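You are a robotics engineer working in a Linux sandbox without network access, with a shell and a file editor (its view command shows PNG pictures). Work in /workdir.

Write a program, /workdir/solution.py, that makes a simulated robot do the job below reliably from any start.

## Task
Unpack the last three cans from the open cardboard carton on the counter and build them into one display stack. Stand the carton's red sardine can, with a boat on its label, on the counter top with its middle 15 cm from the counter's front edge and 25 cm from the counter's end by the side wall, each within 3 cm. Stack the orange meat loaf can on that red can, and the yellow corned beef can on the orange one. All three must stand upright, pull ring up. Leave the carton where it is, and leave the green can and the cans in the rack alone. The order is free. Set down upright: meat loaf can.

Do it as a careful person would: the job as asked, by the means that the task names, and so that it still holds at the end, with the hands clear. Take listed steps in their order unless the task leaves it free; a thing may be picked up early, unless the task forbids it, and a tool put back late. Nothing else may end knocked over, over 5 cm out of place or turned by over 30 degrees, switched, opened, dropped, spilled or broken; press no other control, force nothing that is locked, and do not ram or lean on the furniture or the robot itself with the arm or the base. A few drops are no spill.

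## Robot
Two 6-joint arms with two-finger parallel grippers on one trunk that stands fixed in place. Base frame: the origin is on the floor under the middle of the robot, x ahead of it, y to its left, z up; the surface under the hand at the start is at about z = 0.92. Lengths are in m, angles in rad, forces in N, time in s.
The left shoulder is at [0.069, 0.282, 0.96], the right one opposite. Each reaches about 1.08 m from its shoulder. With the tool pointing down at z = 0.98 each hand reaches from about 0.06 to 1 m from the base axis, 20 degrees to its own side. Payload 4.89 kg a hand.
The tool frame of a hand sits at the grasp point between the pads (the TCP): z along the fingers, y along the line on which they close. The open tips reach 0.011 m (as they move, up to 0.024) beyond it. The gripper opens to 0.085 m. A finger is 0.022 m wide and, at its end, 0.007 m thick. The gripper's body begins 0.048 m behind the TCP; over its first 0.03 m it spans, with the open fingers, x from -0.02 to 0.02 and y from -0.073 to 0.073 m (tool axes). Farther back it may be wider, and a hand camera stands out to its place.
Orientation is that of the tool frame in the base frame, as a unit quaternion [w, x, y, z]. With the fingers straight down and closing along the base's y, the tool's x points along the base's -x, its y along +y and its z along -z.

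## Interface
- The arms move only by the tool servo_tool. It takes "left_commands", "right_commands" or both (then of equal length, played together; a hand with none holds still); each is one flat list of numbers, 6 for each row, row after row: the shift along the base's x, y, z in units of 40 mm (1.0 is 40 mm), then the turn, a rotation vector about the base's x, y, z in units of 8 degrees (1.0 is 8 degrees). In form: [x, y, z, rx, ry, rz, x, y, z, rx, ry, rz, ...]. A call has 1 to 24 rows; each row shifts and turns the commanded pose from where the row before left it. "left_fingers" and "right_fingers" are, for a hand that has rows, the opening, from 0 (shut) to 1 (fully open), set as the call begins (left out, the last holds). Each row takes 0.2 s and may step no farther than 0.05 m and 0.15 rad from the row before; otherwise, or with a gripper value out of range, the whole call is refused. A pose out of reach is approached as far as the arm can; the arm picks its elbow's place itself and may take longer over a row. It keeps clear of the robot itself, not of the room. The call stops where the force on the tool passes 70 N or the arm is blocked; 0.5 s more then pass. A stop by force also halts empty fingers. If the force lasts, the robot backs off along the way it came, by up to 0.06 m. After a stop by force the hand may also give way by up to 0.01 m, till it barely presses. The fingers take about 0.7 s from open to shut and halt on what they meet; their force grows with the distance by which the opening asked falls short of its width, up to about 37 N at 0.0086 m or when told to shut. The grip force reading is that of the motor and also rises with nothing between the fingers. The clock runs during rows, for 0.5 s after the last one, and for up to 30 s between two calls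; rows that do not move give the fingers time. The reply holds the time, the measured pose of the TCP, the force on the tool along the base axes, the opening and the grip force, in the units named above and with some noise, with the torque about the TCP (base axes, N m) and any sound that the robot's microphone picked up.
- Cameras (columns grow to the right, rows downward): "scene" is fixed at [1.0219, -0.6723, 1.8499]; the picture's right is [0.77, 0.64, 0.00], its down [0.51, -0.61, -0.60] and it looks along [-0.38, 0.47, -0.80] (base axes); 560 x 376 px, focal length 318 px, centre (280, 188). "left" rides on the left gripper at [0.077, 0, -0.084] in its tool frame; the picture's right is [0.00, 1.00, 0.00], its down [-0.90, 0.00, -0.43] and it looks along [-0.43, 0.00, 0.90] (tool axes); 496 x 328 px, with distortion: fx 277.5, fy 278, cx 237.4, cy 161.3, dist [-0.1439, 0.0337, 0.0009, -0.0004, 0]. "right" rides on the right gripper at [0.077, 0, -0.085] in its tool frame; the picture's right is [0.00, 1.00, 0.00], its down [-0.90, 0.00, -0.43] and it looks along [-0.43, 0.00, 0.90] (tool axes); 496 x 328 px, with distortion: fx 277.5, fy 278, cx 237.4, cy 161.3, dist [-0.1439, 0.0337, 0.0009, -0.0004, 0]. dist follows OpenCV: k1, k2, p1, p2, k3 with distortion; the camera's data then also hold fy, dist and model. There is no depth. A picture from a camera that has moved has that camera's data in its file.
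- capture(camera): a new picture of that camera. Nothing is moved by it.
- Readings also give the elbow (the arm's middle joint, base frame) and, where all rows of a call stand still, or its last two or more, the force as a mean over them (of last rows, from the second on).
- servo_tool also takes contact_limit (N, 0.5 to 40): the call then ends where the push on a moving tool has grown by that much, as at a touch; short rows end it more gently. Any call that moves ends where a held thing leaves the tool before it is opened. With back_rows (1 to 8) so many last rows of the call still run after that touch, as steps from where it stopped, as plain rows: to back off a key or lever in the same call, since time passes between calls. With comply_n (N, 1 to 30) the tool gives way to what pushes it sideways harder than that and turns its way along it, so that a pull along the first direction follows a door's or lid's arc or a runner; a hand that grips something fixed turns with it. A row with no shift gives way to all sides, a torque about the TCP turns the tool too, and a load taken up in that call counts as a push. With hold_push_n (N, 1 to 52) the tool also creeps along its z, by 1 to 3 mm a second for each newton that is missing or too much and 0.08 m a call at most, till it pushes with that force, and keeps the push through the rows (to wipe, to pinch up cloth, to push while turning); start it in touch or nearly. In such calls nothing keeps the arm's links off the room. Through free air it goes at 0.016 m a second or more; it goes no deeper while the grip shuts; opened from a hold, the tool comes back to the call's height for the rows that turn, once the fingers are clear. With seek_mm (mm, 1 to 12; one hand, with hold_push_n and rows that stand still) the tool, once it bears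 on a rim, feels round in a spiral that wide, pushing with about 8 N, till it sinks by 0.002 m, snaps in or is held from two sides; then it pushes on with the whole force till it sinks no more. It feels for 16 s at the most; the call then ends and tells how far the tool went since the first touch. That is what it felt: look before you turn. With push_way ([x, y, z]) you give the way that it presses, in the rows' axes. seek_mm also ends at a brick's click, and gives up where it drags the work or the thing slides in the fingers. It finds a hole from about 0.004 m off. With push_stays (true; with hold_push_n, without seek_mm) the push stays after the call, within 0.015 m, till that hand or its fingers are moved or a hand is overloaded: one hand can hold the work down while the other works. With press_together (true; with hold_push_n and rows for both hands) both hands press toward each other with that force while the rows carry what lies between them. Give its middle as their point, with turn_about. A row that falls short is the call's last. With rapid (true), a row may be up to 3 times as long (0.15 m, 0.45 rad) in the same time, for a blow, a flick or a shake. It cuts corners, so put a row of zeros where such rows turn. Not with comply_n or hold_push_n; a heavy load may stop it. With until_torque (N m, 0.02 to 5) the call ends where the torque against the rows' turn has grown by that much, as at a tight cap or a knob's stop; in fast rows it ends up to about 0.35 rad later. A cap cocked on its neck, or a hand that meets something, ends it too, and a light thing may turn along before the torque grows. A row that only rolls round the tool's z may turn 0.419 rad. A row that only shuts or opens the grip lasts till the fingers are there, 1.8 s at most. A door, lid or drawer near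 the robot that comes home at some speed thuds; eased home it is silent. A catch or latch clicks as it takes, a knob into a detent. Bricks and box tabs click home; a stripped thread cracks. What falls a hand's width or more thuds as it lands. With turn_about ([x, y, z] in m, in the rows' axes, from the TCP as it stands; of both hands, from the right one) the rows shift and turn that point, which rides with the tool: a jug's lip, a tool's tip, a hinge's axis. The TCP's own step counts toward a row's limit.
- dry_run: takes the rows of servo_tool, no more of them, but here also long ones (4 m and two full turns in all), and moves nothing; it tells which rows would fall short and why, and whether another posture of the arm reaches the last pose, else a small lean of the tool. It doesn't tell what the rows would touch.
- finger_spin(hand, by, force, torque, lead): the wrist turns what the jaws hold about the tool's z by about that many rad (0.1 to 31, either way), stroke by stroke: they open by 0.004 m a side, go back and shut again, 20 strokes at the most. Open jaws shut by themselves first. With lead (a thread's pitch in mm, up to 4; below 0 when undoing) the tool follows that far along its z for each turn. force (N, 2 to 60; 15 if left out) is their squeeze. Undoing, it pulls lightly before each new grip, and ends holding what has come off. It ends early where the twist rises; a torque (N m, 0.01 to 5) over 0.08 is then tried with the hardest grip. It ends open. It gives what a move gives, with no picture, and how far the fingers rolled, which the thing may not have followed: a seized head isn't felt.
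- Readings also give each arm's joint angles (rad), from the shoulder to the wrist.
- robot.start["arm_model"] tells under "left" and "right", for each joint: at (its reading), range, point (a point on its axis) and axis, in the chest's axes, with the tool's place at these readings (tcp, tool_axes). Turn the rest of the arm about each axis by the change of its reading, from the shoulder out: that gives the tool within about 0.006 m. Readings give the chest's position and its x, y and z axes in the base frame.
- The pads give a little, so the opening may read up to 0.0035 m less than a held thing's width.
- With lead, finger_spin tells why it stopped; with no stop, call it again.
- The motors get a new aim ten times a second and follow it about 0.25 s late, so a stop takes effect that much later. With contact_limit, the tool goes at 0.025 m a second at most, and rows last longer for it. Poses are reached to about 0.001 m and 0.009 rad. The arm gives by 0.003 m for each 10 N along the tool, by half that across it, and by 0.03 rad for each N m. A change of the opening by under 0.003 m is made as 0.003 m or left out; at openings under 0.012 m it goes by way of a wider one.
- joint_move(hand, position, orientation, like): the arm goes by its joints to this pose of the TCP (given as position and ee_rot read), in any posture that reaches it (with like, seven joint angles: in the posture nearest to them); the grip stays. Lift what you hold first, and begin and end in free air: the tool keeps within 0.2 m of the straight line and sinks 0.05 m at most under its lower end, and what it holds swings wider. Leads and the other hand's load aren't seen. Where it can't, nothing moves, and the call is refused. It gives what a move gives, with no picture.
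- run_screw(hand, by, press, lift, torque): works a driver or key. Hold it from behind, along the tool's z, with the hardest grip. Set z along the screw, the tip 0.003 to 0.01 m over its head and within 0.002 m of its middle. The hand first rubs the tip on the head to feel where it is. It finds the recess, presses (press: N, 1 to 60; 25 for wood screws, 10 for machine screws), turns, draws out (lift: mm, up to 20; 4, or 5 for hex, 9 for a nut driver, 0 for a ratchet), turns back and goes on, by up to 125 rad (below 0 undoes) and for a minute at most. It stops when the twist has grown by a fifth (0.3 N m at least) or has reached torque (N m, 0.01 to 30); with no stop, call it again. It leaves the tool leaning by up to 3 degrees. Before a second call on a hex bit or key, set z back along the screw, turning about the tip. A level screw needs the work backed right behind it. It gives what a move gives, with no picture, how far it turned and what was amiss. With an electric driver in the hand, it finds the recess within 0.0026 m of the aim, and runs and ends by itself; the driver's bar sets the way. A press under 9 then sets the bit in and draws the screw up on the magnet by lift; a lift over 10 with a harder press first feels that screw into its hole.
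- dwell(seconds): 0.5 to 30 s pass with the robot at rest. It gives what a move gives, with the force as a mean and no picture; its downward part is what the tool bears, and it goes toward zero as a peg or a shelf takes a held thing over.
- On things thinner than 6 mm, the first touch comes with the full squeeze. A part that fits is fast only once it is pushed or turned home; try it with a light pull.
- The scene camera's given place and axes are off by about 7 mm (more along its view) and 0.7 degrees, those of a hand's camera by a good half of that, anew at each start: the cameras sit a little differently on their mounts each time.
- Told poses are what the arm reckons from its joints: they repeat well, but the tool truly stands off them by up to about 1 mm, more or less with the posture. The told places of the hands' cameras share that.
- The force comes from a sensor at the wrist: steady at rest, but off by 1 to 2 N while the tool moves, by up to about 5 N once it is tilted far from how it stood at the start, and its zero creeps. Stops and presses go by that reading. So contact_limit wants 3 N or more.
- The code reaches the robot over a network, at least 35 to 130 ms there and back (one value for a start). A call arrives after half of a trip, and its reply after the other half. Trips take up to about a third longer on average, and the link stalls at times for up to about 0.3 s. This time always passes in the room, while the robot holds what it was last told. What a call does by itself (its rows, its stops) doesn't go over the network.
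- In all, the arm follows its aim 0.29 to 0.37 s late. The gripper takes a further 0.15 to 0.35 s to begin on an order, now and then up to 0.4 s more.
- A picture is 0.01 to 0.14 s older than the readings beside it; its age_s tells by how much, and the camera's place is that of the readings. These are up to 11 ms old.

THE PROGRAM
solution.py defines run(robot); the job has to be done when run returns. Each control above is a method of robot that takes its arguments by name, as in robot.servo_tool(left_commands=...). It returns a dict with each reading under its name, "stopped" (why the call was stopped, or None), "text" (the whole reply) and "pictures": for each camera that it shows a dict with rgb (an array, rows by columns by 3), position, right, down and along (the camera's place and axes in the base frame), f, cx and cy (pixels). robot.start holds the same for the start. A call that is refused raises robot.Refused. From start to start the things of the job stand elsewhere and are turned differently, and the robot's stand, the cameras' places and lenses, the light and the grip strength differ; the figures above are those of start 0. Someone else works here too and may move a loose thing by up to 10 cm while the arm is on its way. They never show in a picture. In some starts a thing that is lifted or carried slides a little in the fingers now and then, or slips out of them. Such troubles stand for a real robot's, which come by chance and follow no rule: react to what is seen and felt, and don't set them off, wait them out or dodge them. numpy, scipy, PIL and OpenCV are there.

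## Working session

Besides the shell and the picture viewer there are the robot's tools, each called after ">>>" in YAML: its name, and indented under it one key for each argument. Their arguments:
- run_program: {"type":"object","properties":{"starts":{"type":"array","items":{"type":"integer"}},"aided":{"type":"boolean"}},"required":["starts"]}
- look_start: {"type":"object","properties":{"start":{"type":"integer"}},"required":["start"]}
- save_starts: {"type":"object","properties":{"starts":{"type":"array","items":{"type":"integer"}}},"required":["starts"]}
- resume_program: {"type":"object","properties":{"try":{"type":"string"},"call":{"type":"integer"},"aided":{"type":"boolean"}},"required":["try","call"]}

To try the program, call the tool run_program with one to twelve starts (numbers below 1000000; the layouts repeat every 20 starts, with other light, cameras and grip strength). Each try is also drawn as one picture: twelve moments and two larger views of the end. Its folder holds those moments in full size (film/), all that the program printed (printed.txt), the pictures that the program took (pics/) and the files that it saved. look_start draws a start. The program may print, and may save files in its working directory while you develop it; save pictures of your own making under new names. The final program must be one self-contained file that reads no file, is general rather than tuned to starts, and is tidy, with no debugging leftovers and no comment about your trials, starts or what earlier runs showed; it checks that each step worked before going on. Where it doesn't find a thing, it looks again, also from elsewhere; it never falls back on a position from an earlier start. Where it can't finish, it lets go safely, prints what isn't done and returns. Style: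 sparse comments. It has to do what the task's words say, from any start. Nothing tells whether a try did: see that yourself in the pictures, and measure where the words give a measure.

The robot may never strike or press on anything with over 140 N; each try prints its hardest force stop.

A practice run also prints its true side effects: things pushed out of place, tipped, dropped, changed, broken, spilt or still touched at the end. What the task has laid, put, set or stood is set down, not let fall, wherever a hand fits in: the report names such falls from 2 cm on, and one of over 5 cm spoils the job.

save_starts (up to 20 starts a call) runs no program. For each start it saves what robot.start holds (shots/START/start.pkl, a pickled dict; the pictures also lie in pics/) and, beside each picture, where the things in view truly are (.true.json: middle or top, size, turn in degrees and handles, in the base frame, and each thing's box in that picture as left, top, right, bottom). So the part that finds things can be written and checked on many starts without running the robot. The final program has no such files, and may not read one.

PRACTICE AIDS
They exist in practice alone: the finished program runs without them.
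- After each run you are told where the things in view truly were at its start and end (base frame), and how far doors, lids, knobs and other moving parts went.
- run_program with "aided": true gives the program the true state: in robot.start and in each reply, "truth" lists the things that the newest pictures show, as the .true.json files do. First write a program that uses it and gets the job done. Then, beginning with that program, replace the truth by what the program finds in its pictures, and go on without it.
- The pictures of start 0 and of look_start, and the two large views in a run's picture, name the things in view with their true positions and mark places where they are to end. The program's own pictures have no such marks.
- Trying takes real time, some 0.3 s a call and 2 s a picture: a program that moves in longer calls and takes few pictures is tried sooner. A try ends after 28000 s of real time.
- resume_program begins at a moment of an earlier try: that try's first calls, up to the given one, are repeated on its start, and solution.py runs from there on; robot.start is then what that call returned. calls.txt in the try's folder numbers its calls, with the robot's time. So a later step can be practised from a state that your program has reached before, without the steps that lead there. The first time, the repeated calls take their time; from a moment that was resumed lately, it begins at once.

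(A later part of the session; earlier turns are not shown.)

```bash
cd /workdir && cat src/c_arm.py src/d_plan.py
```

```text
# Arms. A pose is (x, y, z, yaw, pitch): the hand camera faces along yaw, and pitch swings the fingers that way.

def tool_axes(poses):
    ahead, pitch = heading(poses[..., 3]), poses[..., 4:5]
    x = -ahead * np.cos(pitch) - UP * np.sin(pitch)
    z = ahead * np.sin(pitch) - UP * np.cos(pitch)
    return np.stack([x, np.cross(z, x), z], axis=-1)


def from_tool(poses, points):
    return poses[..., None, :3] + points @ np.swapaxes(tool_axes(poses), -1, -2)


def shifted(poses, shifts):
    return poses + np.concatenate([shifts, np.zeros_like(shifts[..., :2])], axis=-1)


def raised(poses, heights):
    return shifted(poses, np.multiply.outer(heights, UP))


def tip_depth(opening):
    return np.sqrt(0.0575 ** 2 - (opening / 2 - 0.0057) ** 2) - 0.033


def finger_balls(opening):
    """Fingers and their linkage as balls (x, y, z, radius) in the tool frame."""
    outline = [(0.008, 0.004, 0.003, 0.004), (0.008, 0.004, 0.012, 0.004), (0.007, 0.006, 0.021, 0.005),
               (0.008, 0.011, 0.030, 0.005), (0.008, 0.017, 0.039, 0.005), (0.008, 0.025, 0.051, 0.006),
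               (0.008, 0.023, 0.064, 0.007)]
    return np.array([(sx * x, sy * (opening / 2 + out), tip_depth(opening) - back, r)
                     for x, out, back, r in outline for sx in (-1, 0, 1) for sy in (-1, 1)])


PALM_BALLS = np.array([(x, y, z, 0.005) for x in (-0.014, 0, 0.014)
                       for y, z in ((-0.031, -0.034), (0.031, -0.034), (-0.026, -0.045), (0.026, -0.045),
                                    (-0.012, -0.054), (0.012, -0.054), (0, -0.054))])
BODY_BALLS = np.array([(0, y, -0.069, 0.021) for y in (-0.045, -0.022, 0, 0.022, 0.045)]
                      + [(0, 0, z, 0.044) for z in (-0.115, -0.15, -0.19)]
                      + [(0.082, y, -0.096, 0.026) for y in (-0.008, 0.008)] + [(0.05, 0, -0.12, 0.025)])


class Arm:
    def __init__(self, robot, side):
        self.robot, self.side = robot, side
        model = robot.start["arm_model"][side]
        point, normal = np.array(model["point"]), np.array(model["axis"][1])
        flat = point - np.outer((point - point[0]) @ normal, normal)
        down = np.array(model["tool_axes"][2])
        self.base = point[0] + robot.start["chest position"]
        self.upper, self.fore = norm(flat[3] - flat[1]), norm(flat[4] - flat[3])
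        self.tool_length = (model["tcp"] - point[5]) @ down
        wrist = model["tcp"] - self.tool_length * down
        self.wrist_link, self.wrist_offset = norm(wrist - point[5]), (wrist - point[0]) @ normal
        self.roll_limit = model["range"][6][1] - 0.17
        self.pose = np.zeros(5)
        self.read(robot.start)
        self.sync()
        self.home = np.array([HOME[0], np.copysign(HOME[1], self.base[1]), HOME[2], 0, 0])
        self.mount, self.mount_quality = np.zeros(3), 0.0

    def view(self, picture=None):
        """What the hand camera sees, with the empty fingers blanked out."""
        picture = picture or self.robot.capture(camera=self.side)["pictures"][self.side]
        if self.mount_quality < 0.62 and self.width > GRASP_OPENING - 0.003:
            mount, quality = mount_error(View(picture), self.position, self.axes, self.width)
            if quality > max(self.mount_quality, 0.45):
                self.mount, self.mount_quality = mount, quality
        view = View(picture, self.axes @ self.mount)
        if not self.holding:
            balls = finger_balls(self.width)
            view.hide(self.position + balls[:, :3] @ self.axes.T, balls[:, 3])
        return view

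    def read(self, reply):
        self.position = np.array(reply[f"{self.side}_position"])
        self.axes = Rotation.from_quat(np.roll(reply[f"{self.side}_ee_rot"], -1)).as_matrix()
        self.width = reply[f"{self.side}_width"]
        self.force = np.array(reply[f"{self.side}_ft_force"])

    def sync(self):
        yaw = np.arctan2(-self.axes[0, 1], self.axes[1, 1])
        pitch = np.arctan2(self.axes[:, 2] @ heading(yaw), -self.axes[2, 2])
        self.pose = np.r_[self.position, self.pose[3] + wrap(yaw - self.pose[3]), pitch]
        self.aim_axes = self.axes

    def plane(self, poses):
        """The wrist's centre and the bearing of the arm's plane."""
        wrist = poses[..., :3] - self.tool_length * tool_axes(poses)[..., 2]
        out = (wrist - self.base)[..., :2]
        aside = np.arcsin(np.clip(self.wrist_offset / norm(out), -1, 1))
        return wrist, np.arctan2(out[..., 1], out[..., 0]) - aside

    def unwound(self, poses):
        poses = np.array(poses, float)
        bearing = self.plane(poses)[1]
        poses[..., 3] = bearing + wrap(poses[..., 3] - bearing)
        return poses

    def posture(self, poses):
        """How much reach is left (m; below 0 where a pose can't be taken), and the arm's links as balls."""
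        axes = tool_axes(poses)
        wrist, bearing = self.plane(poses)
        out, normal = heading(bearing), heading(bearing + np.pi / 2)
        link = np.cross(axes[..., 2], normal)
        twist, link = norm(link), unit(link)
        bend = wrist - self.wrist_link * link
        fore_end = bend - self.wrist_offset * normal
        span = norm(fore_end - self.base)
        roll = np.arctan2(dot(link, -axes[..., 1]), dot(link, -axes[..., 0]))
        turned = poses[..., 3] - bearing
        roll = turned + wrap(roll - turned)
        spare = np.min([self.upper + self.fore - 0.012 - span, span - 0.3, dot(fore_end - self.base, out) - 0.15,
                        0.3 * (twist - 0.45), 0.2 * (self.roll_limit - np.abs(roll))], axis=0)
        line = unit(fore_end - self.base)
        along = np.minimum((span ** 2 + self.upper ** 2 - self.fore ** 2) / (2 * span), self.upper)[..., None]
        elbow = self.base + along * line + np.sqrt(self.upper ** 2 - along ** 2) * np.cross(line, normal)
        forearm = [fore_end + t * (elbow - fore_end) for t in (0, 0.2, 0.4, 0.6)]
        centres = np.stack([wrist, bend, (bend + fore_end) / 2] + forearm, axis=-2)
        return spare, centres, np.full(centres.shape[-2], 0.065)

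    def servo(self, poses, **options):
        """Go through closely spaced poses; returns why the arm stopped, or None."""
        for first in range(0, len(poses), 24):
            rows = []
            for pose in poses[first:first + 24]:
                turn = Rotation.from_matrix(tool_axes(pose) @ self.aim_axes.T).as_rotvec()
                turn *= 0.145 / max(norm(turn), 0.145)
                rows += [*(pose[:3] - self.pose[:3]) / 0.04, *turn / np.radians(8)]
                self.pose, self.aim_axes = pose, Rotation.from_rotvec(turn).as_matrix() @ self.aim_axes
            try:
                reply = self.robot.servo_tool(**{f"{self.side}_commands": [float(v) for v in rows]}, **options)
            except self.robot.Refused as refusal:
                self.sync()
                return str(refusal)
            self.read(reply)
            if reply["stopped"]:
                self.sync()
                return reply["stopped"].split(";")[0]
        return None

    def move(self, *waypoints, step=0.04, **options):
        """Go through the waypoints and come to rest at the last; returns why the arm didn't get there, or None."""
        for _ in range(2):
            path = spaced([self.pose, *waypoints], step)
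            stop = self.servo([*path, path[-1], path[-1]], **options)
            miss = norm(self.position - self.pose[:3])
            if stop or miss < 0.004:
                return stop
            self.sync()
            waypoints = waypoints[-1:]
            if miss > 0.03:
                break
        return "the arm fell short"

    def fingers(self, opening):
        self.servo([self.pose], **{f"{self.side}_fingers": opening / FULL_OPENING})

    @property
    def holding(self):
        return abs(self.width - 2 * CAN_R) < 0.007


def spaced(waypoints, step):
    """Poses along the waypoints, at most one step apart, with a soft start and stop."""
    waypoints = np.array(waypoints)
    legs = np.diff(waypoints, axis=0)
    rows = np.r_[0, np.cumsum(np.maximum(norm(legs[:, :3]) / step, norm(legs[:, 3:]) / 0.13) + 1e-6)]
    weights = np.ones(int(rows[-1]) + 2)
    weights[[0, -1]] = 0.5
    marks = np.cumsum(weights) / weights.sum() * rows[-1]
    return np.stack([np.interp(marks, rows, column) for column in waypoints.T], axis=-1)


# Planning

def box_distance(points, low, high):
    excess = np.maximum(np.asarray(low) - points, points - np.asarray(high))
    return norm(np.maximum(excess, 0)) + np.minimum(excess.max(axis=-1), 0)


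def can_distance(points, can):
    along = (points - can.centre) @ can.axis
    radial = norm(points - can.centre - along[..., None] * can.axis) - CAN_R
    axial = np.abs(along) - CAN_H / 2
    return np.hypot(np.maximum(radial, 0), np.maximum(axial, 0)) + np.minimum(np.maximum(radial, axial), 0)


def carton_boxes():
    """Floor, walls and flaps, as corners of boxes in the carton's frame."""
    x, y = CARTON_HALF
    wall, rim = CARTON_FLOOR, CARTON_RIM
    return [((-x, -y, -0.1), (x, y, wall)),
            ((-x - 0.022, -y - wall, 0), (-x, y + wall, rim + 0.002)),
            ((-x - 0.04, -y - wall, 0), (-x, y + wall, 0.065)),
            ((x, -y - wall, 0), (x + wall, y + wall, rim - 0.004)),
            ((-x, -y - wall, 0), (x, -y, rim - 0.004)),
            ((-x, y, 0), (x, y + wall, rim - 0.004)),
            ((x + 0.002, -y, rim - 0.022), (x + wall + FLAP, y, rim + 0.004)),
            ((-x, -y - wall - FLAP, rim - 0.016), (x, -y - 0.002, rim)),
            ((-x, y + 0.002, rim - 0.016), (x, y + wall + FLAP, rim))]


class Room:
    """What is known of the counter, the carton and the cans that stand or lie about."""

    def __init__(self):
        self.counter = self.carton = None
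        self.cans = {}
        self.failed_grasps = []

    @property
    def goal(self):
        return self.counter.to_world([GOAL_FROM_FRONT, GOAL_FROM_END, 0])

    def in_carton(self, point):
        return np.all(np.abs(self.carton.to_local(point)[..., :2]) < CARTON_HALF, axis=-1)

    def on_counter(self, point, margin=0.0):
        x, y, _ = self.counter.to_local(point)
        return -margin < x < COUNTER_DEPTH + margin and -margin < y < COUNTER_LENGTH + margin

    def floor(self, point):
        return COUNTER_Z + CARTON_FLOOR * self.in_carton(point)

    def distance(self, points, but=None, top=True):
        found = [points[..., 2] - COUNTER_Z]
        if self.counter is not None:
            local = self.counter.to_local(points)
            found = [COUNTER_DEPTH - local[..., 0], local[..., 1] + 0.15]
            found += [box_distance(local, (-0.02, 0, -1), (2, 3, 0))] if top else []
        if self.carton is not None:
            local = self.carton.to_local(points)
            found += [box_distance(local, *box) for box in carton_boxes()]
        found += [can_distance(points, can) for colour, can in self.cans.items() if colour != but]
        return np.min(found, axis=0)

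    def clearance(self, arm, poses, opening, but=None, held=None):
        """Reach to spare, and the least gap between the arm, with what it holds, and the room or the resting arm."""
        spare, links, radii = arm.posture(poses)
        balls = np.vstack([finger_balls(opening), BODY_BALLS] + ([can_balls(held)] if held else []))
        hand = from_tool(poses, balls[:, :3])
        gap = np.minimum((self.distance(hand, but) - balls[:, 3]).min(axis=-1), (self.distance(links) - radii).min(axis=-1))
        mirror = [1, -np.sign(arm.home[1]), 1]
        resting_arm = ((0, HOME[1] - 0.1, HOME[2] - 0.03), (HOME[0] + 0.08, 1, 2))
        across = np.minimum(box_distance(hand * mirror, *resting_arm).min(axis=-1) - 0.04,
                            (box_distance(links * mirror, *resting_arm) - radii).min(axis=-1))
        return spare, np.minimum(gap, across)

    def route(self, arm, end, held=None):
        """Waypoints from the arm's pose to the end that stay in reach and clear of the room."""
        start, end = arm.pose, arm.unwound(end)
        opening = max(arm.width, GRASP_OPENING)
        spare, gap = self.clearance(arm, np.array([start, end]), opening, held=held)
        least_spare, least_gap = min(spare[0], 0) - 0.004, min(0.015, gap.min() - 0.003)
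        options = [[start, end]]
        for share in (0.2, 0.35, 0.5, 0.65, 0.8):
            via = start + share * (end - start)
            options += [[start, raised(via, max(start[2], end[2]) - via[2]), end]]
        for height, pull in grid(max(start[2], end[2]) + np.arange(0, 0.2, 0.04), [0, 0.06, 0.15, 0.25]):
            via = np.array([start, end])
            via[:, 2] = height
            via[:, :2] += pull * unit(arm.base[:2] - via[:, :2])
            options += [[start, via[0], end], [start, via[1], end], [start, *via, end], [start, *via * [1, 1, 1, 1, 0], end]]
        for middle in grid([0.5, 0.65], arm.base[1] + np.array([-0.25, 0, 0.15]), [1.25, 1.35], [0.0], [0.0]):
            options += [[start, raised(start, rise), middle, raised(end, rise), end] for rise in (0.02, 0.1)]
        best, best_cost = None, np.inf
        for waypoints in sorted(options, key=lambda w: len(spaced(w, 0.02))):
            path = spaced(waypoints, 0.02)
            if len(path) >= best_cost:
                break
            spare, gap = self.clearance(arm, path, opening, held=held)
            cost = len(path) + 150 * np.maximum(0.035 - gap, 0).sum()
            if held:
                cost += 100 * np.maximum(0.13 - self.counter.to_local(path[:, :3])[:, 0], 0).sum()
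            if spare.min() > least_spare and gap.min() > least_gap and cost < best_cost:
                best, best_cost = waypoints[1:], cost
        return best

    def free_spots(self, but):
        """Places on the counter where a can may wait, with room around them for the hand."""
        spots = self.counter.to_world(grid(np.arange(0.13, 0.28, 0.02), np.arange(0.13, COUNTER_LENGTH - 0.1, 0.02), [0.0]))
        gaps = np.min([self.distance(spots + height * UP, but, top=False) for height in (0.03, 0.09)], axis=0)
        return spots[(gaps > 0.075) & (norm(spots - self.goal) > 0.1)]

    def ways_out(self, colour):
        """Shifts, the shortest first, from where the can rises without catching on anything."""
        can = self.cans[colour]
        balls = can_balls(can)
        options = np.vstack([(0, 0), grid([0.02, 0.04, 0.07, 0.1], np.radians(np.arange(0, 360, 30)))])
        shifts = options[:, :1] * heading(options[:, 1]) + 0.005 * UP
        steps = np.linspace(0, 1, 7)[:, None, None]
        way = np.concatenate([shifts * (1 - steps * [1, 1, 0]), shifts + steps * lift_height(self, can) * UP])
        gaps = (self.distance(way[:, :, None] + balls[:, :3], colour, top=False) - balls[:, 3]).min(axis=(0, 2))
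        at_first = (self.distance(shifts[0] + balls[:, :3], colour, top=False) - balls[:, 3]).min()
        return shifts[gaps > min(at_first, 0.007) - 0.002]


def can_balls(can):
    across = unit(np.cross(can.axis, [0.3, 0.5, 0.8]))
    rim = [(CAN_R - 0.004) * (np.cos(a) * across + np.sin(a) * np.cross(can.axis, across))
           for a in np.arange(12) * np.pi / 6]
    return np.array([(*(can.centre + s * (CAN_H / 2 - 0.004) * can.axis + r), 0.004)
                     for s in (-1, -0.5, 0, 0.5, 1) for r in rim])


def in_hand(can, pose):
    axes = tool_axes(pose)
    return Can((can.centre - pose[:3]) @ axes, can.axis @ axes)


def upright_pitch(held):
    return np.arctan2(-held.axis[0], -held.axis[2])


def pad_contact(held):
    """How long the line is on which a pad touches the can."""
    line = held.centre + np.outer(np.linspace(-0.5, 0.5, 88) * CAN_H, held.axis)
    return 0.001 * np.sum((np.abs(line[:, 0]) < 0.0085) & (line[:, 2] > -0.017) & (line[:, 2] < 0.016))


@dataclass
class Grasp:
    cost: float
    pose: np.ndarray
    entry: np.ndarray
    way_out: list
    held: Can


def grasp_poses(arm, can):
    """Poses in reach at which the pads lie well on the can and the palm stays off it."""
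    if can.standing:
        options = grid(np.radians(np.arange(0, 360, 10)), np.radians([-45, -30, -25, -20, -15, -10, 0, 10]),
                       np.sign(can.axis[2]) * np.array([0.023, 0.028, 0.033]), [0.0])
    else:
        options = grid(np.arctan2(can.axis[1], can.axis[0]) + np.array([0, np.pi]), np.radians(np.arange(-75, 50, 5)),
                       np.arange(-0.04, 0.041, 0.005), [0, 0.005, 0.01])
    poses = np.c_[can.centre + options[:, 2:3] * can.axis, options[:, :2]]
    poses[:, :3] -= options[:, 3:4] * tool_axes(poses)[..., 2]
    poses = arm.unwound(poses)
    palm = (can_distance(from_tool(poses, PALM_BALLS[:, :3]), can) - PALM_BALLS[:, 3]).min(axis=-1)
    poses = poses[(arm.posture(poses)[0] > 0.005) & (palm > 0.002)]
    return poses[[pad_contact(in_hand(can, pose)) >= 0.015 for pose in poses]]


def best_way(room, arm, colour, poses, ways, opening=GRASP_OPENING):
    """For each pose: the cheapest of the ways (two shifts, one after the other, and a cost) and what it costs."""
    costs, chosen = np.full(len(poses), np.inf), np.zeros((len(poses), 2, 3))
    for first, second, extra in ways:
        index = np.flatnonzero(costs > extra + 0.6)
        shifts = np.stack([np.broadcast_to(shift, (len(poses), 3))[index] for shift in (first, second)], axis=1)
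        shares = np.array([(0.2, 0), (0.45, 0), (0.7, 0), (1, 0), (1, 0.15), (1, 0.3), (1, 0.6), (1, 1)])
        spare, gap = room.clearance(arm, shifted(poses[index, None], shares @ shifts), opening, colour)
        spare, gap = spare.min(axis=-1), gap.min(axis=-1)
        cost = extra + 150 * np.maximum(0.008 - gap, 0) + 10 * np.maximum(0.04 - spare, 0)
        better = (spare > 0) & (gap > 0.0005) & (cost < costs[index])
        costs[index[better]], chosen[index[better]] = cost[better], shifts[better]
    return costs, chosen


def grasps(room, arm, colour):
    """Workable grasps of the can: the best for each way it then sits in the hand and each side it is taken from."""
    can = room.cans[colour]
    poses = grasp_poses(arm, can)
    gap = np.min([room.clearance(arm, poses, opening, colour)[1] for opening in (GRASP_OPENING, 2 * CAN_R)], axis=0)
    poses, gap = poses[gap > 0.0005], gap[gap > 0.0005]
    back = -tool_axes(poses)[..., 2]
    steep = np.abs(poses[:, 4:]) < np.radians(46)
    entry_costs, entries = best_way(room, arm, colour, poses, [
        (0.07 * np.where(steep, UP, back), 0.01 * UP, 0), (0.07 * back, 0.05 * UP, 0.3), (0.11 * back, 0.05 * UP, 0.6)])
    exit_costs, exits = best_way(room, arm, colour, poses, [
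        (shift, lift_height(room, can) * UP, 10 * norm(shift)) for shift in room.ways_out(colour)[:8]])
    costs = (entry_costs + exit_costs + 150 * np.maximum(0.008 - gap, 0) + 0.5 * np.abs(poses[:, 4])
             + 0.05 * np.abs(poses[:, 3] - arm.pose[3]))
    for failed in room.failed_grasps:
        costs += 2 * (norm((poses - failed) / [0.03, 0.03, 0.03, 0.4, 0.3]) < 1)
    best = {}
    for i in np.flatnonzero(np.isfinite(costs)):
        pose, held = poses[i], in_hand(can, poses[i])
        cost = costs[i] + 60 * max(0.034 - pad_contact(held), 0) + 15 * abs(held.centre @ np.cross(held.axis, [0, 1, 0]))
        key = round(np.degrees(upright_pitch(held))), round(pose[3])
        if key not in best or cost < best[key].cost:
            way_out = list(shifted(pose, np.cumsum(exits[i], axis=0)))
            best[key] = Grasp(cost, pose, shifted(pose, entries[i, 0]), way_out, held)
    return sorted(best.values(), key=lambda grasp: grasp.cost)


def rolls(room, arm, colour):
    """Ways to roll a lying can towards the open with the shut fingertips on its top: (cost, entry, touch, stroke)."""
    can = room.cans[colour]
    spots = room.carton.origin[None] if room.in_carton(can.centre) else room.free_spots(colour)
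    side = np.cross(can.axis, UP)
    side *= np.sign(side @ (spots[np.argmin(norm(spots - can.centre))] - can.centre))
    options = grid(np.radians(np.arange(0, 360, 15)), np.radians([-85, -75, -60, -45, -30, 0]), [-0.03, -0.015, 0, 0.015, 0.03])
    poses = np.c_[can.centre + options[:, 2:] * can.axis + (CAN_R + 0.008) * UP - 0.006 * side, options[:, :2]]
    poses[:, :3] -= tool_axes(poses) @ [-0.008, 0, tip_depth(0) - 0.003]
    poses = arm.unwound(poses)
    gap = room.clearance(arm, poses, 0, colour)[1]
    poses, offsets = poses[gap > 0], np.abs(options[gap > 0, 2])
    back = -0.09 * tool_axes(poses)[..., 2]
    costs = (best_way(room, arm, colour, poses, [(back, 0.05 * UP, 0)], 0)[0]
             + best_way(room, arm, colour, poses, [(ROLL_STROKE * side, back, 0)], 0)[0]
             + 0.5 * np.abs(poses[:, 4]) + 15 * offsets + 0.05 * np.abs(poses[:, 3] - arm.pose[3]))
    return [(costs[i], shifted(poses[i], back[i]), poses[i], ROLL_STROKE * side) for i in np.flatnonzero(np.isfinite(costs))]


def lift_height(room, can):
    if room.in_carton(can.centre):
        return COUNTER_Z + CARTON_RIM + 0.03 + CAN_H / 2 - can.centre[2]
    return 0.06


def putting(held, spots, yaws, turn):
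    """The poses in which the held can rests on the spots, upright but for the turn."""
    poses = np.c_[spots, yaws, np.full(len(spots), wrap(upright_pitch(held) + turn))]
    poses[:, :3] += rest_height(turn) - tool_axes(poses) @ held.centre
    return poses


def rest_height(turn):
    return UP * (CAN_R if abs(np.sin(turn)) > 0.5 else CAN_H / 2)


def hover(poses, stacking):
    """Where the hand waits over a set-down; past a stack, so that its camera sees the stack's top."""
    return shifted(poses, HOVER * UP + 0.05 * stacking * heading(poses[..., 3]))


def set_downs(room, arm, start, held, spots, turn, but=None):
    """The best pose, with its cost, to go to from the start so as to put the held can on one of the spots."""
    options = grid(np.arange(len(spots)), np.radians(np.arange(0, 360, 10)))
    spots = spots[options[:, 0].astype(int)]
    poses = arm.unwound(putting(held, spots, options[:, 1], turn))
    waits = hover(poses, spots[0, 2] > COUNTER_Z + CAN_R)
    spare = np.min([arm.posture(one)[0] for one in (poses, raised(poses, HOVER), waits)], axis=0)
    poses, waits, spots, spare = (values[spare > 0] for values in (poses, waits, spots, spare))
    if not len(poses):
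        return None
    gap = np.min([room.clearance(arm, one, GRASP_OPENING + 0.01, but)[1] for one in (poses, waits)], axis=0)
    on_the_way = arm.posture(start + np.linspace(0, 1, 9)[:, None, None] * (waits - start))[0].min(axis=0)
    distance = norm((spots - start[:3])[:, :2])
    cost = (60 * np.maximum(0.025 - gap, 0) + 25 * np.maximum(0.06 - spare, 0) + 20 * np.maximum(-on_the_way, 0)
            + 0.3 * np.abs(poses[:, 3] - start[3]) + 10 * (distance - distance.min())
            + 15 * np.maximum(0.15 - room.counter.to_local(waits[:, :3])[:, 0], 0))
    cost += 1.5 * abs(np.sin(turn)) * (1 + (tool_axes(poses) @ held.axis)[:, 0])  # a pull ring is best left facing the robot
    cost[gap < 0.004] = np.inf
    best = np.argmin(cost)
    return (cost[best], poses[best], spots[best]) if np.isfinite(cost[best]) else None


def viewing_poses(arm, target, tilt, distance, bearings):
    """Poses that aim the hand camera at the target, tilted so far from straight down."""
    poses = np.c_[np.zeros((len(bearings), 3)), bearings, np.full(len(bearings), tilt - CAMERA_TILT)]
    poses[:, :3] = target - tool_axes(poses) @ (CAMERA_PLACE + distance * CAMERA_ALONG)
    return arm.unwound(poses)
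```

```bash
cd /workdir && cat src/e_job.py src/x_spy.py
```

```text
# The job

@dataclass
class Transfer:
    arm: Arm
    grasp: Grasp
    spots: np.ndarray
    turn: float


class Job:
    def __init__(self, robot):
        self.robot = robot
        self.room = Room()
        self.arms = [Arm(robot, side) for side in HANDS]
        self.load = None
        self.approach = None
        self.trouble = None
        self.inspected = None
        self.set_upright = set()
        self.setbacks = self.stalls = 0
        self.chance = np.random.default_rng(0)

    # Moving and looking

    def travel(self, arm, pose):
        held = self.load[1] if self.load else None
        waypoints = self.room.route(arm, pose, held)
        if waypoints is None:
            raise Setback("no clear way for the arm")
        self.arm = arm
        expect_free(arm.move(*waypoints, step=0.03 if held else 0.04))

    def rest(self, but=None):
        for arm in sorted(self.arms, key=lambda arm: arm is not self.arm):
            if arm is not but and norm(arm.pose - arm.home) > 0.03:
                self.travel(arm, arm.home)

    def go(self, arm, pose):
        self.rest(but=arm)
        self.travel(arm, pose)

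    def view(self):
        view = self.arm.view()
        view.block(self.room.carton, carton_boxes()[1:])
        return view

    def aim_at(self, target, tilt, distance, bearing=0.0, leeway=180):
        """Point a hand camera at the target from about this bearing; False where neither hand gets there."""
        turns = np.radians(sorted(range(-leeway, leeway + 1, 15), key=abs))
        for arm in sorted(self.arms, key=lambda arm: arm is not self.arm):
            poses = viewing_poses(arm, target, np.radians(tilt), distance, bearing + turns)
            spare, gap = self.room.clearance(arm, poses, FULL_OPENING)
            for pose in poses[(spare > 0.01) & (gap > 0.025)][:3]:
                if self.room.route(arm, pose):
                    self.go(arm, pose)
                    return True
        return False

    def find_site(self, name, arm, first_view, finder, least, places):
        site, quality = finder(first_view)
        for place in places:
            if quality >= least:
                break
            self.go(arm, np.array([*(place + self.jitter()), 0, 0]))
            site, quality = finder(arm.view())
        if quality < least:
            raise Setback(f"the {name} was not found")
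        return site

    def find_sites(self):
        left, right = self.arms
        pictures = self.robot.start["pictures"] if not self.setbacks else {}
        views = [arm.view(pictures.get(arm.side)) for arm in self.arms]
        self.room.counter = self.find_site("counter's corner", right, views[1], find_counter, 1.4,
                                           [right.home[:3], (0.45, -0.33, 1.3), (0.5, -0.2, 1.3), (0.38, -0.25, 1.3)])
        self.room.carton = self.find_site("carton", left, views[0], find_carton, 0.52,
                                          [(0.55, 0.2, 1.3), (0.65, 0.1, 1.3), (0.6, 0.4, 1.3), (0.5, 0.0, 1.3)])

    def jitter(self):
        """A level shift, so that a repeated look is taken from somewhere else."""
        return self.chance.uniform(-0.04, 0.04, 3) * [1, 1, 0] * (self.stalls > 1)

    def stack_viewpoints(self):
        bearings = self.room.counter.yaw - np.array([np.pi / 2, 0])
        return [(self.room.goal + 1.5 * CAN_H * UP, 40, 0.34, bearing) for bearing in bearings]

    def viewpoints(self):
        """Where to look for the cans, the likeliest places first: (target, tilt, distance, bearing)."""
        room, side = self.room, self.room.counter.yaw + np.pi / 2
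        points = [(room.carton.to_world([-0.01, y, 0]), 5, 0.4, 0.0) for y in (0.09, -0.09)]
        if self.trouble is not None and not room.in_carton(self.trouble):
            points += [(np.r_[self.trouble[:2], COUNTER_Z], 5, 0.4, 0.0)]
        points += self.stack_viewpoints()
        points += [(room.counter.to_world([x, y, 0]), 5, 0.42, 0.0) for y in (0.4, 0.12, 0.95) for x in (0.12, 0.36)]
        points += [(room.carton.to_world([0, -sign * 0.16, 0.03]), 60, 0.3, sign * side) for sign in (1, -1)]
        points += [(room.carton.to_world([x, 0, 0]), 5, 0.36, 0.0) for x in (-0.14, 0.1)]
        return points

    def survey(self, viewpoints):
        """Look around until all three cans are found, and further the more has gone wrong."""
        room, views, guesses, found, carton_quality = self.room, [], [], {}, 0.58
        for target, *direction in viewpoints:
            if not self.aim_at(target + self.jitter(), *direction):
                continue
            view = self.arm.view()
            carton, quality = find_carton(view)
            if quality > carton_quality:
                room.carton, carton_quality = carton, quality
            view.block(room.carton, carton_boxes()[1:])
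            views.append(view)
            guesses += can_guesses(view, room)
            found = name_cans(views, guesses)
            room.cans.update(found)
            if all(colour in found for colour in ORDER) and len(views) > max(self.stalls, 1):
                break
        self.inspected = None
        room.cans = {colour: can for colour, can in room.cans.items() if colour in found or colour not in ORDER}

    @staticmethod
    def read_ends(views, can):
        """Point the can's axis at its pull ring, as far as the views show its ends."""
        matches = {1: [], -1: []}
        for view in views:
            end, match = tab_match(view, can)
            if match is not None and support(view, can) > 0.42:
                matches[end].append(match)
        if max(matches[-1], default=PLAIN_END) > max(matches[1], default=PLAIN_END):
            can.axis = -can.axis

    def confirm(self, views, can, reach):
        """The can as the views show it near where it should be."""
        seen = settle(views, Can(can.centre, can.axis), reach)
        if max(support(view, seen) for view in views) < 0.42:
            raise Setback("a can is not where it should be")
        if seen.standing:
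            self.read_ends(views, seen)
        return seen

    # What to do next

    def covered(self, colour):
        can = self.room.cans[colour]
        return [other for other, above in self.room.cans.items()
                if norm(above.centre - can.centre - CAN_H * UP) < 1.3 * CAN_R]

    def built(self):
        """How many cans of the stack are in place, and where the next one is to stand."""
        spot, slack = self.room.goal, 0.02
        for level, colour in enumerate(ORDER):
            can = self.room.cans.get(colour)
            if can is None or colour not in self.set_upright or not can.standing or norm(can.foot - spot) > slack:
                return level, spot
            spot, slack = can.top, 0.011
        return len(ORDER), spot

    def plan(self, colour, spots, turns=(0.0,), pitches=(-1.4, 0.9)):
        """The cheapest way to put a can on one of the spots: upright, or turned over by one of the turns."""
        best, best_cost = None, np.inf
        for arm in self.arms:
            for grasp in grasps(self.room, arm, colour):
                cost = grasp.cost + 0.3 * (arm is not self.arm)
                for turn in turns:
                    if cost < best_cost and pitches[0] <= wrap(upright_pitch(grasp.held) + turn) <= pitches[1]:
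                        down = set_downs(self.room, arm, grasp.way_out[-1], grasp.held, spots, turn, colour)
                        if down and cost + down[0] < best_cost and self.room.route(arm, grasp.entry):
                            best, best_cost = Transfer(arm, grasp, spots, turn), cost + down[0]
        return best

    def spare_spots(self, near, but):
        """A few free spots close by, and some more that lie apart from those."""
        spots, chosen = self.room.free_spots(but), []
        for spot in spots[np.argsort(norm(spots - near))]:
            if len(chosen) < 10 and all(norm(spot - other) > 0.03 for other in chosen):
                chosen.append(spot)
        return np.array(chosen)

    def plan_aside(self, colour):
        spots = self.spare_spots(self.room.cans[colour].centre, colour)
        return self.plan(colour, spots) or self.plan(colour, spots, (np.pi / 2, -np.pi / 2))

    def find_ring(self, colour):
        can = self.room.cans[colour]
        bearing = np.arctan2(can.axis[1], can.axis[0])
        views = [self.view() for end, towards in ((can.foot, bearing), (can.top, bearing + np.pi))
                 if self.aim_at(end, 40, 0.24, towards, leeway=30)]
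        if views:
            self.room.cans[colour] = can = self.confirm(views, can, 0.012)
            self.read_ends(views, can)
        self.inspected = colour

    def advance(self):
        """Make one move towards the finished stack."""
        level, spot = self.built()
        colour = ORDER[level]
        if colour not in self.room.cans:
            raise Setback(f"the {colour} can was not found")
        in_the_way = [other for other in ORDER[level + 1:] if other in self.room.cans
                      and norm((self.room.cans[other].centre - spot)[:2]) < 0.085]
        wanted, colour = colour, (in_the_way + [colour])[0]
        for _ in ORDER:
            colour = (self.covered(colour) + [colour])[0]
        if not self.room.cans[colour].standing and colour != self.inspected:
            self.find_ring(colour)
        transfer = None
        if colour == wanted:
            transfer = self.plan(colour, spot[None], pitches=np.radians([-31, 11] if level else [-80, 50]))
        transfer = transfer or self.plan_aside(colour)
        if transfer is None:
            self.roll_out(colour)
        elif self.pick(colour, transfer.arm, transfer.grasp):
            self.place(transfer.spots, transfer.turn)

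    # Handling

    def plan_roll(self, colour):
        options = [(*roll, arm) for arm in self.arms for roll in rolls(self.room, arm, colour)]
        options.sort(key=lambda option: option[0])
        return next((option[1:] for option in options[:20] if self.room.route(option[-1], option[1])), None)

    def roll_out(self, colour):
        """Roll a can that lies where the fingers don't fit round it."""
        can = self.room.cans[colour]
        roll = None if can.standing else self.plan_roll(colour)
        if roll is None:
            raise Setback(f"no way to take hold of the {colour} can")
        entry, touch, stroke, arm = roll
        self.trouble = can.centre
        self.go(arm, entry)
        arm.fingers(0)
        self.approach = entry
        expect_free(arm.move(touch, step=0.005, contact_limit=8))
        if arm.move(raised(touch, -0.014), step=0.002, contact_limit=4):
            arm.move(shifted(arm.pose, stroke), step=0.004, hold_push_n=6, push_way=[0, 0, -1])
            arm.sync()
        lifted = np.r_[arm.pose[:2], touch[2:]]
        expect_free(arm.move(lifted, lifted + entry - touch, step=0.01))
        self.approach = None
        arm.fingers(FULL_OPENING)
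        self.survey(self.viewpoints())

    def pick(self, colour, arm, grasp):
        """Take the can and lift it; False where a close look shows that it needs another grasp."""
        room = self.room
        planned = room.cans[colour]
        self.trouble = planned.centre
        room.failed_grasps.append(grasp.pose)
        self.go(arm, grasp.entry)
        room.cans[colour] = can = self.confirm([self.view()], planned, 0.016)
        shift = can.centre - planned.centre
        if can.axis @ planned.axis < 0.995 or norm(shift) > 0.006:
            room.failed_grasps.pop()
            return False
        self.approach = shifted(grasp.entry, shift)
        arm.fingers(GRASP_OPENING)
        expect_free(arm.move(self.approach, shifted(grasp.pose, shift), step=0.005, contact_limit=8))
        arm.fingers(0)
        if not arm.holding:
            raise Setback(f"the fingers missed the {colour} can")
        self.load, self.stalls = (colour, grasp.held), 0
        self.approach = self.inspected = None
        self.set_upright.discard(colour)
        room.failed_grasps.pop()
        del room.cans[colour]
        expect_free(arm.move(*[shifted(pose, shift) for pose in grasp.way_out], step=0.03))
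        self.check_load()
        return True

    def check_load(self):
        """Follow the can where it has slid in the fingers; returns the view taken for that."""
        arm, (colour, held) = self.arm, self.load
        view = arm.view()
        if not arm.holding:
            raise Setback(f"the {colour} can slipped out")
        seen = held_fit(view, arm.position, arm.axes, held)
        up = arm.axes[2]
        slide = (seen.centre - held.centre) @ up
        if norm(seen.foot - held.foot - slide * up) < 0.008:
            seen = Can(held.centre + min(slide, 0) * up, held.axis)
        self.load = (colour, seen)
        return view

    def place(self, spots, turn):
        arm, room, (colour, held) = self.arm, self.room, self.load
        base = next((other for other, can in room.cans.items() if norm(can.top - spots[0]) < 0.01), None)
        down = set_downs(room, arm, arm.pose, held, spots, turn)
        if down is None:
            raise Setback("no room to set the can down")
        _, pose, spot = down
        self.trouble = spot
        self.travel(arm, hover(pose, base is not None))
        view = self.check_load()
        held = self.load[1]
        if base:
            room.cans[base] = self.confirm([view], room.cans[base], 0.016)
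            level, spot = self.built()
            if ORDER[level] != colour or pad_contact(held) < 0.012:
                raise Setback("the stack or the grip is not as it should be")
        pose = putting(held, spot[None], pose[3:4], turn)[0]
        expect_free(arm.move(raised(pose, HOVER), step=0.02))
        self.lower(pose, exact=base is not None)
        held = self.load[1]
        centre = np.r_[(arm.position + arm.axes @ held.centre)[:2], (spot + rest_height(turn))[2]]
        room.cans[colour] = can = Can(centre, unit(arm.axes @ held.axis * ([1, 1, 0] if turn else [0, 0, 1])))
        self.let_go()
        if not -0.6 < pose[4] < 0.25:
            self.aim_at(can.top if can.standing else can.centre, 15, 0.22, pose[3])
        room.cans[colour] = can = self.confirm([self.view()], can, 0.012)
        if can.axis[2] > 0.97:
            self.set_upright.add(colour)

    def lower(self, pose, exact):
        """Let the can down until what is under it bears it."""
        arm, before = self.arm, self.load[1]
        stop = arm.move(raised(pose, -0.022), step=0.003, contact_limit=4)
        if not arm.holding:
            raise Setback("the can slipped out")
        if stop is None:
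            raise Setback("nothing bears the can")
        if arm.position[2] - pose[2] > 0.012:
            self.check_load()
            miss = arm.position + arm.axes @ self.load[1].foot - from_tool(pose, before.foot)[0]
            if abs(miss[2]) > 0.012 or (exact and norm(miss[:2]) > 0.008):
                raise Setback("the can does not sit right")

    def let_go(self):
        arm = self.arm
        arm.fingers(GRASP_OPENING + 0.008)
        self.load = None
        self.rise(0.07)
        arm.fingers(FULL_OPENING)

    def rise(self, height):
        """Go straight up as far towards this height as the arm reaches and the room lets it."""
        arm = self.arm
        poses = raised(arm.pose, np.arange(0, height + 0.001, 0.005))
        spare, gap = self.room.clearance(arm, poses, arm.width)
        free = np.logical_and.accumulate((spare > min(spare[0], 0) - 0.005) & (gap > min(gap[0], 0) - 0.008))
        expect_free(arm.move(poses[free][-1], step=0.02))

    def recover(self):
        """Get the hand empty, open and clear after a setback."""
        arm = self.arm
        if self.load and arm.holding:
            self.rise(HOVER)
            self.check_load()
            tilt = upright_pitch(self.load[1])
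            turn = min((0.0, np.pi / 2, -np.pi / 2, np.pi), key=lambda turn: abs(wrap(tilt + turn)))
            self.place(self.spare_spots(arm.position, None), 0.0 if abs(tilt) < 0.9 else turn)
            return
        if self.load:
            self.load, self.trouble = None, arm.position
        if arm.width < FULL_OPENING - 0.003:
            arm.fingers(max(arm.width, GRASP_OPENING))
            approach, self.approach = self.approach, None
            if approach is not None:
                expect_free(arm.move(approach, step=0.02))
            self.rise(np.clip(1.12 - arm.pose[2], 0.05, 0.15))
            arm.fingers(FULL_OPENING)
        self.robot.dwell(seconds=1.5)

    def give_up(self):
        """Set down whatever the hand still holds and draw back."""
        arm = self.arm
        try:
            if arm.holding:
                arm.move(raised(arm.pose, COUNTER_Z - arm.pose[2]), step=0.004, contact_limit=4)
                self.let_go()
            self.rest()
        except Setback as setback:
            print(f"Could not draw back: {setback}.")

    def work(self):
        if self.room.carton is None:
            self.find_sites()
        self.survey(self.viewpoints())
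        if self.built()[0] < len(ORDER):
            for _ in range(12):
                self.advance()
                if self.built()[0] == len(ORDER):
                    break
            self.survey(self.stack_viewpoints() + self.viewpoints())
        if self.built()[0] < len(ORDER):
            raise Setback("the stack is not as it should be")
        self.rest()


def expect_free(stop):
    if stop:
        raise Setback(stop.rstrip("."))


def run(robot):
    job = Job(robot)
    while job.setbacks < 30 and job.stalls < 7:
        try:
            if job.setbacks:
                job.recover()
            job.work()
            print("The three cans are stacked.")
            return
        except Setback as setback:
            job.setbacks += 1
            job.stalls += 1
            print(f"Setback: {setback}.")
    job.give_up()
    level = job.built()[0] if job.room.counter else 0
    print("Not done:", ", ".join(f"the {colour} can is not in the stack" for colour in ORDER[level:]) or "the last check")


import pickle,time,traceback
NAMES={'red':'boat-label sardine can','orange':'meat loaf can','yellow':'corned beef can','green':'fish-label sardine can'}
class Spy:
    def __init__(s,r):
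        s.r=r;s.start=r.start;s.Refused=r.Refused;s.T={};s.last=dict(r.start);s.shots=[];s.f=open('log.txt','w');s.tag='';s.extra={};s.upd(r.start)
    def log(s,*a): print(*a,file=s.f,flush=True)
    def upd(s,o):
        s.last.update(o)
        for t in o.get('truth',[]): s.T[t['name']]=t
        return o
    def truth(s): return ' '.join('%s%s/%d'%(c[0],s.T[n]['centre'],s.T[n]['tilt']) for c,n in NAMES.items() if n in s.T and c!='green').replace(', ',',')
    def servo_tool(s,**k):
        o=s.upd(s.r.servo_tool(**k));h='left' if 'left_commands' in k else 'right'
        s.log('  ',h[0],o['t'],len(k[h+'_commands'])//6,np.round(o[h+'_position'],3),'F',o[h+'_ft_force'],'w',o[h+'_width'],(o['stopped'] or '')[:50],o.get('heard',''),s.truth())
        return o
    def capture(s,camera):
        import inspect
        o=s.upd(s.r.capture(camera=camera));tag='/'.join(f.function for f in inspect.stack()[2:5] if f.function not in ('g','view','<listcomp>'))
        s.shots.append(dict(pic=o['pictures'][camera],cam=camera,tag=tag,T=dict(s.T),extra=dict(s.extra),read={k:v for k,v in s.last.items() if k.startswith(('left_','right_'))}))
        s.log('   shot',len(s.shots)-1,tag)
        return o
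    def dwell(s,**k): return s.upd(s.r.dwell(**k))
def _wrap(name):
    f=getattr(Job,name)
    def g(self,*a,**k):
        t0=time.process_time()
        try: r=f(self,*a,**k)
        except Setback as e: self.robot.log('!',name,e);raise
        cans=' '.join('%s%s%s'%(c[0],x.centre.round(3),x.axis.round(1)) for c,x in self.room.cans.items())
        more={'plan':lambda:r and (r.arm.side,r.grasp.pose.round(3),(r.grasp.entry-r.grasp.pose)[:3].round(2),(r.grasp.way_out[0]-r.grasp.pose)[:2].round(2),round(r.grasp.cost,1),r.turn),'check_load':lambda:(self.load[1].centre.round(3),np.degrees(upright_pitch(self.load[1])).round(1)),'confirm':lambda:(r.centre.round(4),r.axis.round(2),[(round(support(v,r),2),tab_match(v,r)[1]) for v in a[0]])}
        self.robot.log('#',name,'%.1fs'%(time.process_time()-t0),more[name]() if name in more else cans);return r
    setattr(Job,name,g)
for _n in ('survey','plan','check_load','confirm','find_ring','place','pick','recover','find_sites','roll_out'): _wrap(_n)
_run=run
def run(robot):
    spy=Spy(robot)
    try: _run(spy)
    finally: pickle.dump(spy.shots,open('shots.pkl','wb'));print('t',spy.last['t'],'shots',len(spy.shots))
```

```bash
cd /workdir && cat t_held.py lib.py sv.py lg.py slips.py ed.py src/x_topple.py; ls runs | tail -40; ls runs/013_start22
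```

```text
from lib import *
D=data.load('runs/00[6-8]_start*');cal=pickle.load(open('cal.pkl','rb'));R={0:[]};t0=time.time()
for r,S in D.items():
    for i,s in enumerate(S):
        if s['tag'] not in('held','look','down','heldtilt'): continue
        P,A,w=tool(s)
        k=min(ORDER,key=lambda k:norm(np.array(s['T'][data.NAMES[k]]['centre'])-P));t=s['T'][data.NAMES[k]]
        c=(np.array(t['centre'])-P)@A
        if s['tag']=='held': ax=UP@A;ax[1]=0;h0=Can(-ax*.023+[.002,0,0] if c@ax>-.03 else -ax*.033,unit(ax))
        for m in (0,):
            v=mkview(s,cal[r,s['cam']]) if m else View(s['pic'],A@cal[r,s['cam']])
            h=held_fit(v,P,A,h0);lat=np.cross(h0.axis,[0,1,0])
            e=[(h.centre-c)@h0.axis*1000,(h.centre-c)@lat*1000,np.degrees(upright_pitch(h)-upright_pitch(h0)),support(v,Can(P+A@h.centre,A@h.axis))]
            R[m].append(e)
            if m==0 and (abs(e[1])>2.5 or abs(e[2])>3): print(r,i,s['tag'],k,np.round(e,2),np.degrees(upright_pitch(h0)).round())
for m in R: print(np.percentile(R[m],[0,5,50,95,100],axis=0).T.round(2))
print((time.time()-t0)/len(R[0])/2)
import data,time,pickle,sys
from mont import mont
import os
for _n in ['a_head','b_vision','c_arm','d_plan']: exec(open(f'/workdir/src/{_n}.py').read())
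np.set_printoptions(precision=4,suppress=True,linewidth=170)
def tool(s):
    h=s['cam'];rd=s['read']
    return np.array(rd[h+'_position']),Rotation.from_quat(np.roll(rd[h+'_ee_rot'],-1)).as_matrix(),rd[h+'_width']
def mkview(s,err):
    P,A,w=tool(s);v=View(s['pic'],A@err);b=finger_balls(w);v.hide(P+b[:,:3]@A.T,b[:,3]);return v
def draw(im,v,curves,col=(0,255,0),k=1):
    for c in curves:
        for l in v.project(c).reshape(-1,c.shape[-2],2):
            cv2.polylines(im,[np.clip(((l+.5)*k-.5)*16,-1e6,1e6).astype(np.int32)],False,col,1,cv2.LINE_AA,4)
def true_room(T):
    room=Room()
    room.counter=Site(np.array([T['counter top']['top'][0]-.282,T['counter top']['top'][1]-.618,.92]),0.)
    room.carton=Site(np.r_[T['sardine carton']['centre'][:2],.92],0.)
    return room
def cal(S,h):
    es=[mount_error(View(s['pic']),*tool(s)) for s in [s for s in S if s['cam']==h and tool(s)[2]>.08][:2]]
    return max(es,key=lambda x:x[1])[0] if es else np.zeros(3)
def tc(s):
    out=data.true_cans(s,Can)
    for k,n in data.NAMES.items():
        if n in s['T'] and s['T'][n]['tilt']>177: out[k]=Can(np.array(s['T'][n]['centre']),UP)
    return out
def shares(views,can):
    seen=[as_seen(v,can) for v in views];sh=sum(o.label(o.view.open)[0] for o in seen)
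    return round(float(sh),2),{c[0]:round(float(sum(o.label(o.view.colours[c])[0] for o in seen)/(sh+.1)),2) for c in LABELS}
import sys,glob,pickle,cv2
from mont import mont
S=pickle.load(open(sorted(glob.glob(f'runs/*{sys.argv[1]}/shots.pkl'))[-1],'rb'));ims=[]
for i in map(int,sys.argv[2].split(',')):
    im=S[i]['pic']['rgb'].copy();cv2.putText(im,f"{i} {S[i]['cam'][0]} {S[i]['tag']}",(5,18),0,.6,(255,0,0),2);ims.append(im)
mont(ims,min(4,len(ims)),'/tmp/a.png',float(sys.argv[3]) if len(sys.argv)>3 else .75)
import sys,re
f=sys.argv[1];a=float(sys.argv[2]) if len(sys.argv)>2 else 0;b=float(sys.argv[3]) if len(sys.argv)>3 else 1e9;full=len(sys.argv)>4
import glob
t=0;last={};shot=0
for l in open(sorted(glob.glob(f'runs/*{f}/log.txt'))[-1]):
    l=l.rstrip();l=re.sub(r'np.float\d+|array|[()]','',l);l=re.sub(r'\b0\.(\d)',r'.\1',l);l=re.sub(r'(\.\d{3})\d+',r'\1',l);l=re.sub(r'\s+',' ',l).replace('[ ','[').replace(' ]',']').replace(', ',',').replace(' ,',',')
    l=re.sub(r'\[-?0\. -?0\. 1\.\]','^',l)
    if l.startswith(' shot'):
        shot=l.split()[1];continue
    if l[0]==' ':
        t=float(l.split()[1]);T={m[0]:m[1] for m in re.findall(r' ([roy])(\[[^\]]*\]/\d+)',l)}
        ch=' '.join(k+v for k,v in T.items() if last.get(k)!=v);last=T
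        head=re.sub(r' [roy]\[[^\]]*\]/\d+','',l)
        if a<=t<=b and (full or 'stopped' in l or 'thud' in l): print(re.sub(r'stopped in row (\d+) \w+ hand: the (\w+).*?( thud|$)',r'STOP\1 \2\3',head),ch)
    elif a<=t<=b:
        if l.startswith('!'):
            if 'stopped' not in l: print(l[:90])
        elif full or l.split()[1] in('survey','plan','find_ring'): print(re.sub(r' g\[.*?\^','',l),'s'+str(shot), ('TRUE '+' '.join(k+v for k,v in last.items())) if 'survey' in l or 'ring' in l else '')
import sys,re,glob,pickle,numpy as np
np.set_printoptions(precision=3,suppress=True)
for f in sorted(glob.glob(f'runs/{sys.argv[1]}/log.txt')):
    try: S=pickle.load(open(f.replace('log.txt','shots.pkl'),'rb'))
    except Exception: continue
    T=next((s['T'] for s in S if 'sardine carton' in s['T']),None)
    if T is None: continue
    C=np.r_[T['sardine carton']['centre'][:2],.92]
    L=open(f).read().split('\n');out=[]
    tr=lambda l:{m[0]:(np.array(eval(m[1])),int(m[2])) for m in re.findall(r' ([roy])(\[[^\]]*\])/(\d+)',l)}
    for i,l in enumerate(L):
        if 'the held thing' in l or 'the held' in l and l[0]==' ':
            if l[0]!=' ': continue
            p=np.array([float(v) for v in re.search(r'\[([^\]]*)\]',l)[1].split()])
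            prev=next((tr(x) for x in L[i-1::-1] if x[:4] in('   l','   r')),{})
            j=next((k for k in range(i+1,len(L)) if L[k].startswith('# survey')),len(L)-1)
            nxt=next((tr(x) for x in L[j::-1] if x[:4] in('   l','   r')),{})
            ch=' '.join('%s%s/%d'%(k,v[0]-C,v[1]) for k,v in nxt.items() if k in prev and (np.linalg.norm(v[0]-prev[k][0])>.004))
            out.append('   t%s hand%s -> %s'%(l.split()[1],p-C,ch))
    print(f.split('/')[1],len(out));[print(o) for o in out]
def sub(path,old,new):
    path='/workdir/src/'+path+'.py';s=open(path).read();assert s.count(old)==1,(path,s.count(old),old);open(path,'w').write(s.replace(old,new))
def cut(path,first,last,new):
    """replace from `first` up to (not including) `last`"""
    path='/workdir/src/'+path+'.py';s=open(path).read();assert s.count(first)==1,(path,s.count(first),first);i=s.index(first);j=s.index(last,i+1) if last else len(s);open(path,'w').write(s[:i]+new+s[j:])

def run(robot):
    spy=Spy(robot);room=Room();arms=[Arm(spy,h) for h in HANDS];L,Rr=arms
    rng=np.random.default_rng(int(abs(robot.start['pictures']['scene']['position'][0])*1e4)+int(robot.start['pictures']['left']['rgb'].sum()%1000))
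    dirs={};spy.extra={'dirs':dirs}
    def tryshot(arm,pose,tag):
        try: go(room,arm,pose);shot(spy,arm.side,tag)
        except Setback as e: spy.log('skip',pose,e)
    try:
        true_room(spy,room);shot(spy,'left','start');shot(spy,'right','start')
        go(room,L,np.array([.66,.16,1.22,0,0]));shot(spy,'left','over');true_room(spy,room)
        go(room,Rr,np.r_[room.goal[:2],1.25,0,0]);shot(spy,'right','goal');true_room(spy,room)
        order=list(rng.permutation(ORDER))
        for i,k in enumerate(order):
            k=str(k);true_room(spy,room)
            if not room.cans[k].standing: continue
            spot=[room.goal+[rng.uniform(-.02,.1),rng.uniform(-.03,.03),0],room.carton.origin+[rng.uniform(-.03,0),rng.uniform(-.03,.03),.004],room.carton.origin+[rng.uniform(-.15,0),rng.uniform(.33,.4),0]][i]
            try:
                arm,h=a_pick(spy,room,arms,k,room.goal+UP*CAN_H*1.5 if i==0 else spot+UP*.15,('left',))
                opts=[]
                for _ in range(200):
                    yaw=rng.uniform(-3,3);sg=rng.choice([-1,1]);p=np.r_[0,0,0,yaw,upright_pitch(h)+sg*np.radians(50)]
                    p[:3]=spot+UP*(.058 if i!=1 else .075)-tool_axes(p)@h.centre;p=arm.unwound(p)
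                    if abs(p[4])>1.1: continue
                    sp,gap=room.clearance(arm,np.array([p,raised(p,.09)]),.075,held=h)
                    if sp.min()>0 and gap.min()>.004: opts=[p];break
                if not opts: print('no topple');arm.move(raised(arm.pose,-.05));arm.fingers(.085);arm.move(raised(arm.pose,.06));continue
                go(room,arm,raised(p,.09),h);shot(spy,'left','heldtilt');arm.move(p,step=.02)
                dirs[k]=tool_axes(p)@h.axis;spy.extra={'dirs':dict(dirs)}
            except Setback as e: print('setback',k,str(e)[:60]);arm=L
            arm.fingers(.075);arm.move(raised(arm.pose,.08));arm.fingers(.085);spy.dwell(seconds=2);true_room(spy,room)
            t=spy.T[NAMES[k]];c=np.array(t['centre']);print(k,c,t['tilt'],t['yaw'],np.degrees(np.arctan2(*dirs[k][1::-1])).round() if k in dirs else None)
            ax=np.radians(t['yaw']+90)
            tryshot(L,np.r_[c[:2]+rng.uniform(-.06,.06,2),1.2,rng.uniform(-1,.5),0],'high')
            tryshot(L,np.r_[c[:2]+rng.uniform(-.03,.03,2),1.11,rng.uniform(-2,2),-.2],'mid')
            for a in (ax,ax+np.pi): tryshot(L,np.r_[c[:2]-.06*heading(a)[:2],1.075 if i==1 else 1.04,a,0.1],'end')
            if i==0:
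                go(room,L,PARK['left']);tryshot(Rr,np.r_[c[:2]+rng.uniform(-.06,.06,2),1.2,rng.uniform(-.5,.5),0],'high');tryshot(Rr,np.r_[c[:2],1.06,wrap(2*ax)/2,0.1],'mid')
        shot(spy,'scene','end')
    finally: spy.save()
006_start0
007_start10
007_start2
007_start3
007_start5
007_start6
007_start7
007_start8
007_start9
008_start27
008_start30
008_start33
008_start42
008_start56
008_start61
009_start0
009_start1
010_start1
011_start10
011_start111
011_start112
011_start33
011_start56
011_start9
012_start10
012_start11
012_start12
012_start19
012_start33
012_start56
013_start111
013_start13
013_start14
013_start15
013_start16
013_start17
013_start18
013_start21
013_start22
013_start9
calls.txt
film
film.png
log.txt
pics
printed.txt
shots.pkl
solution.py
```

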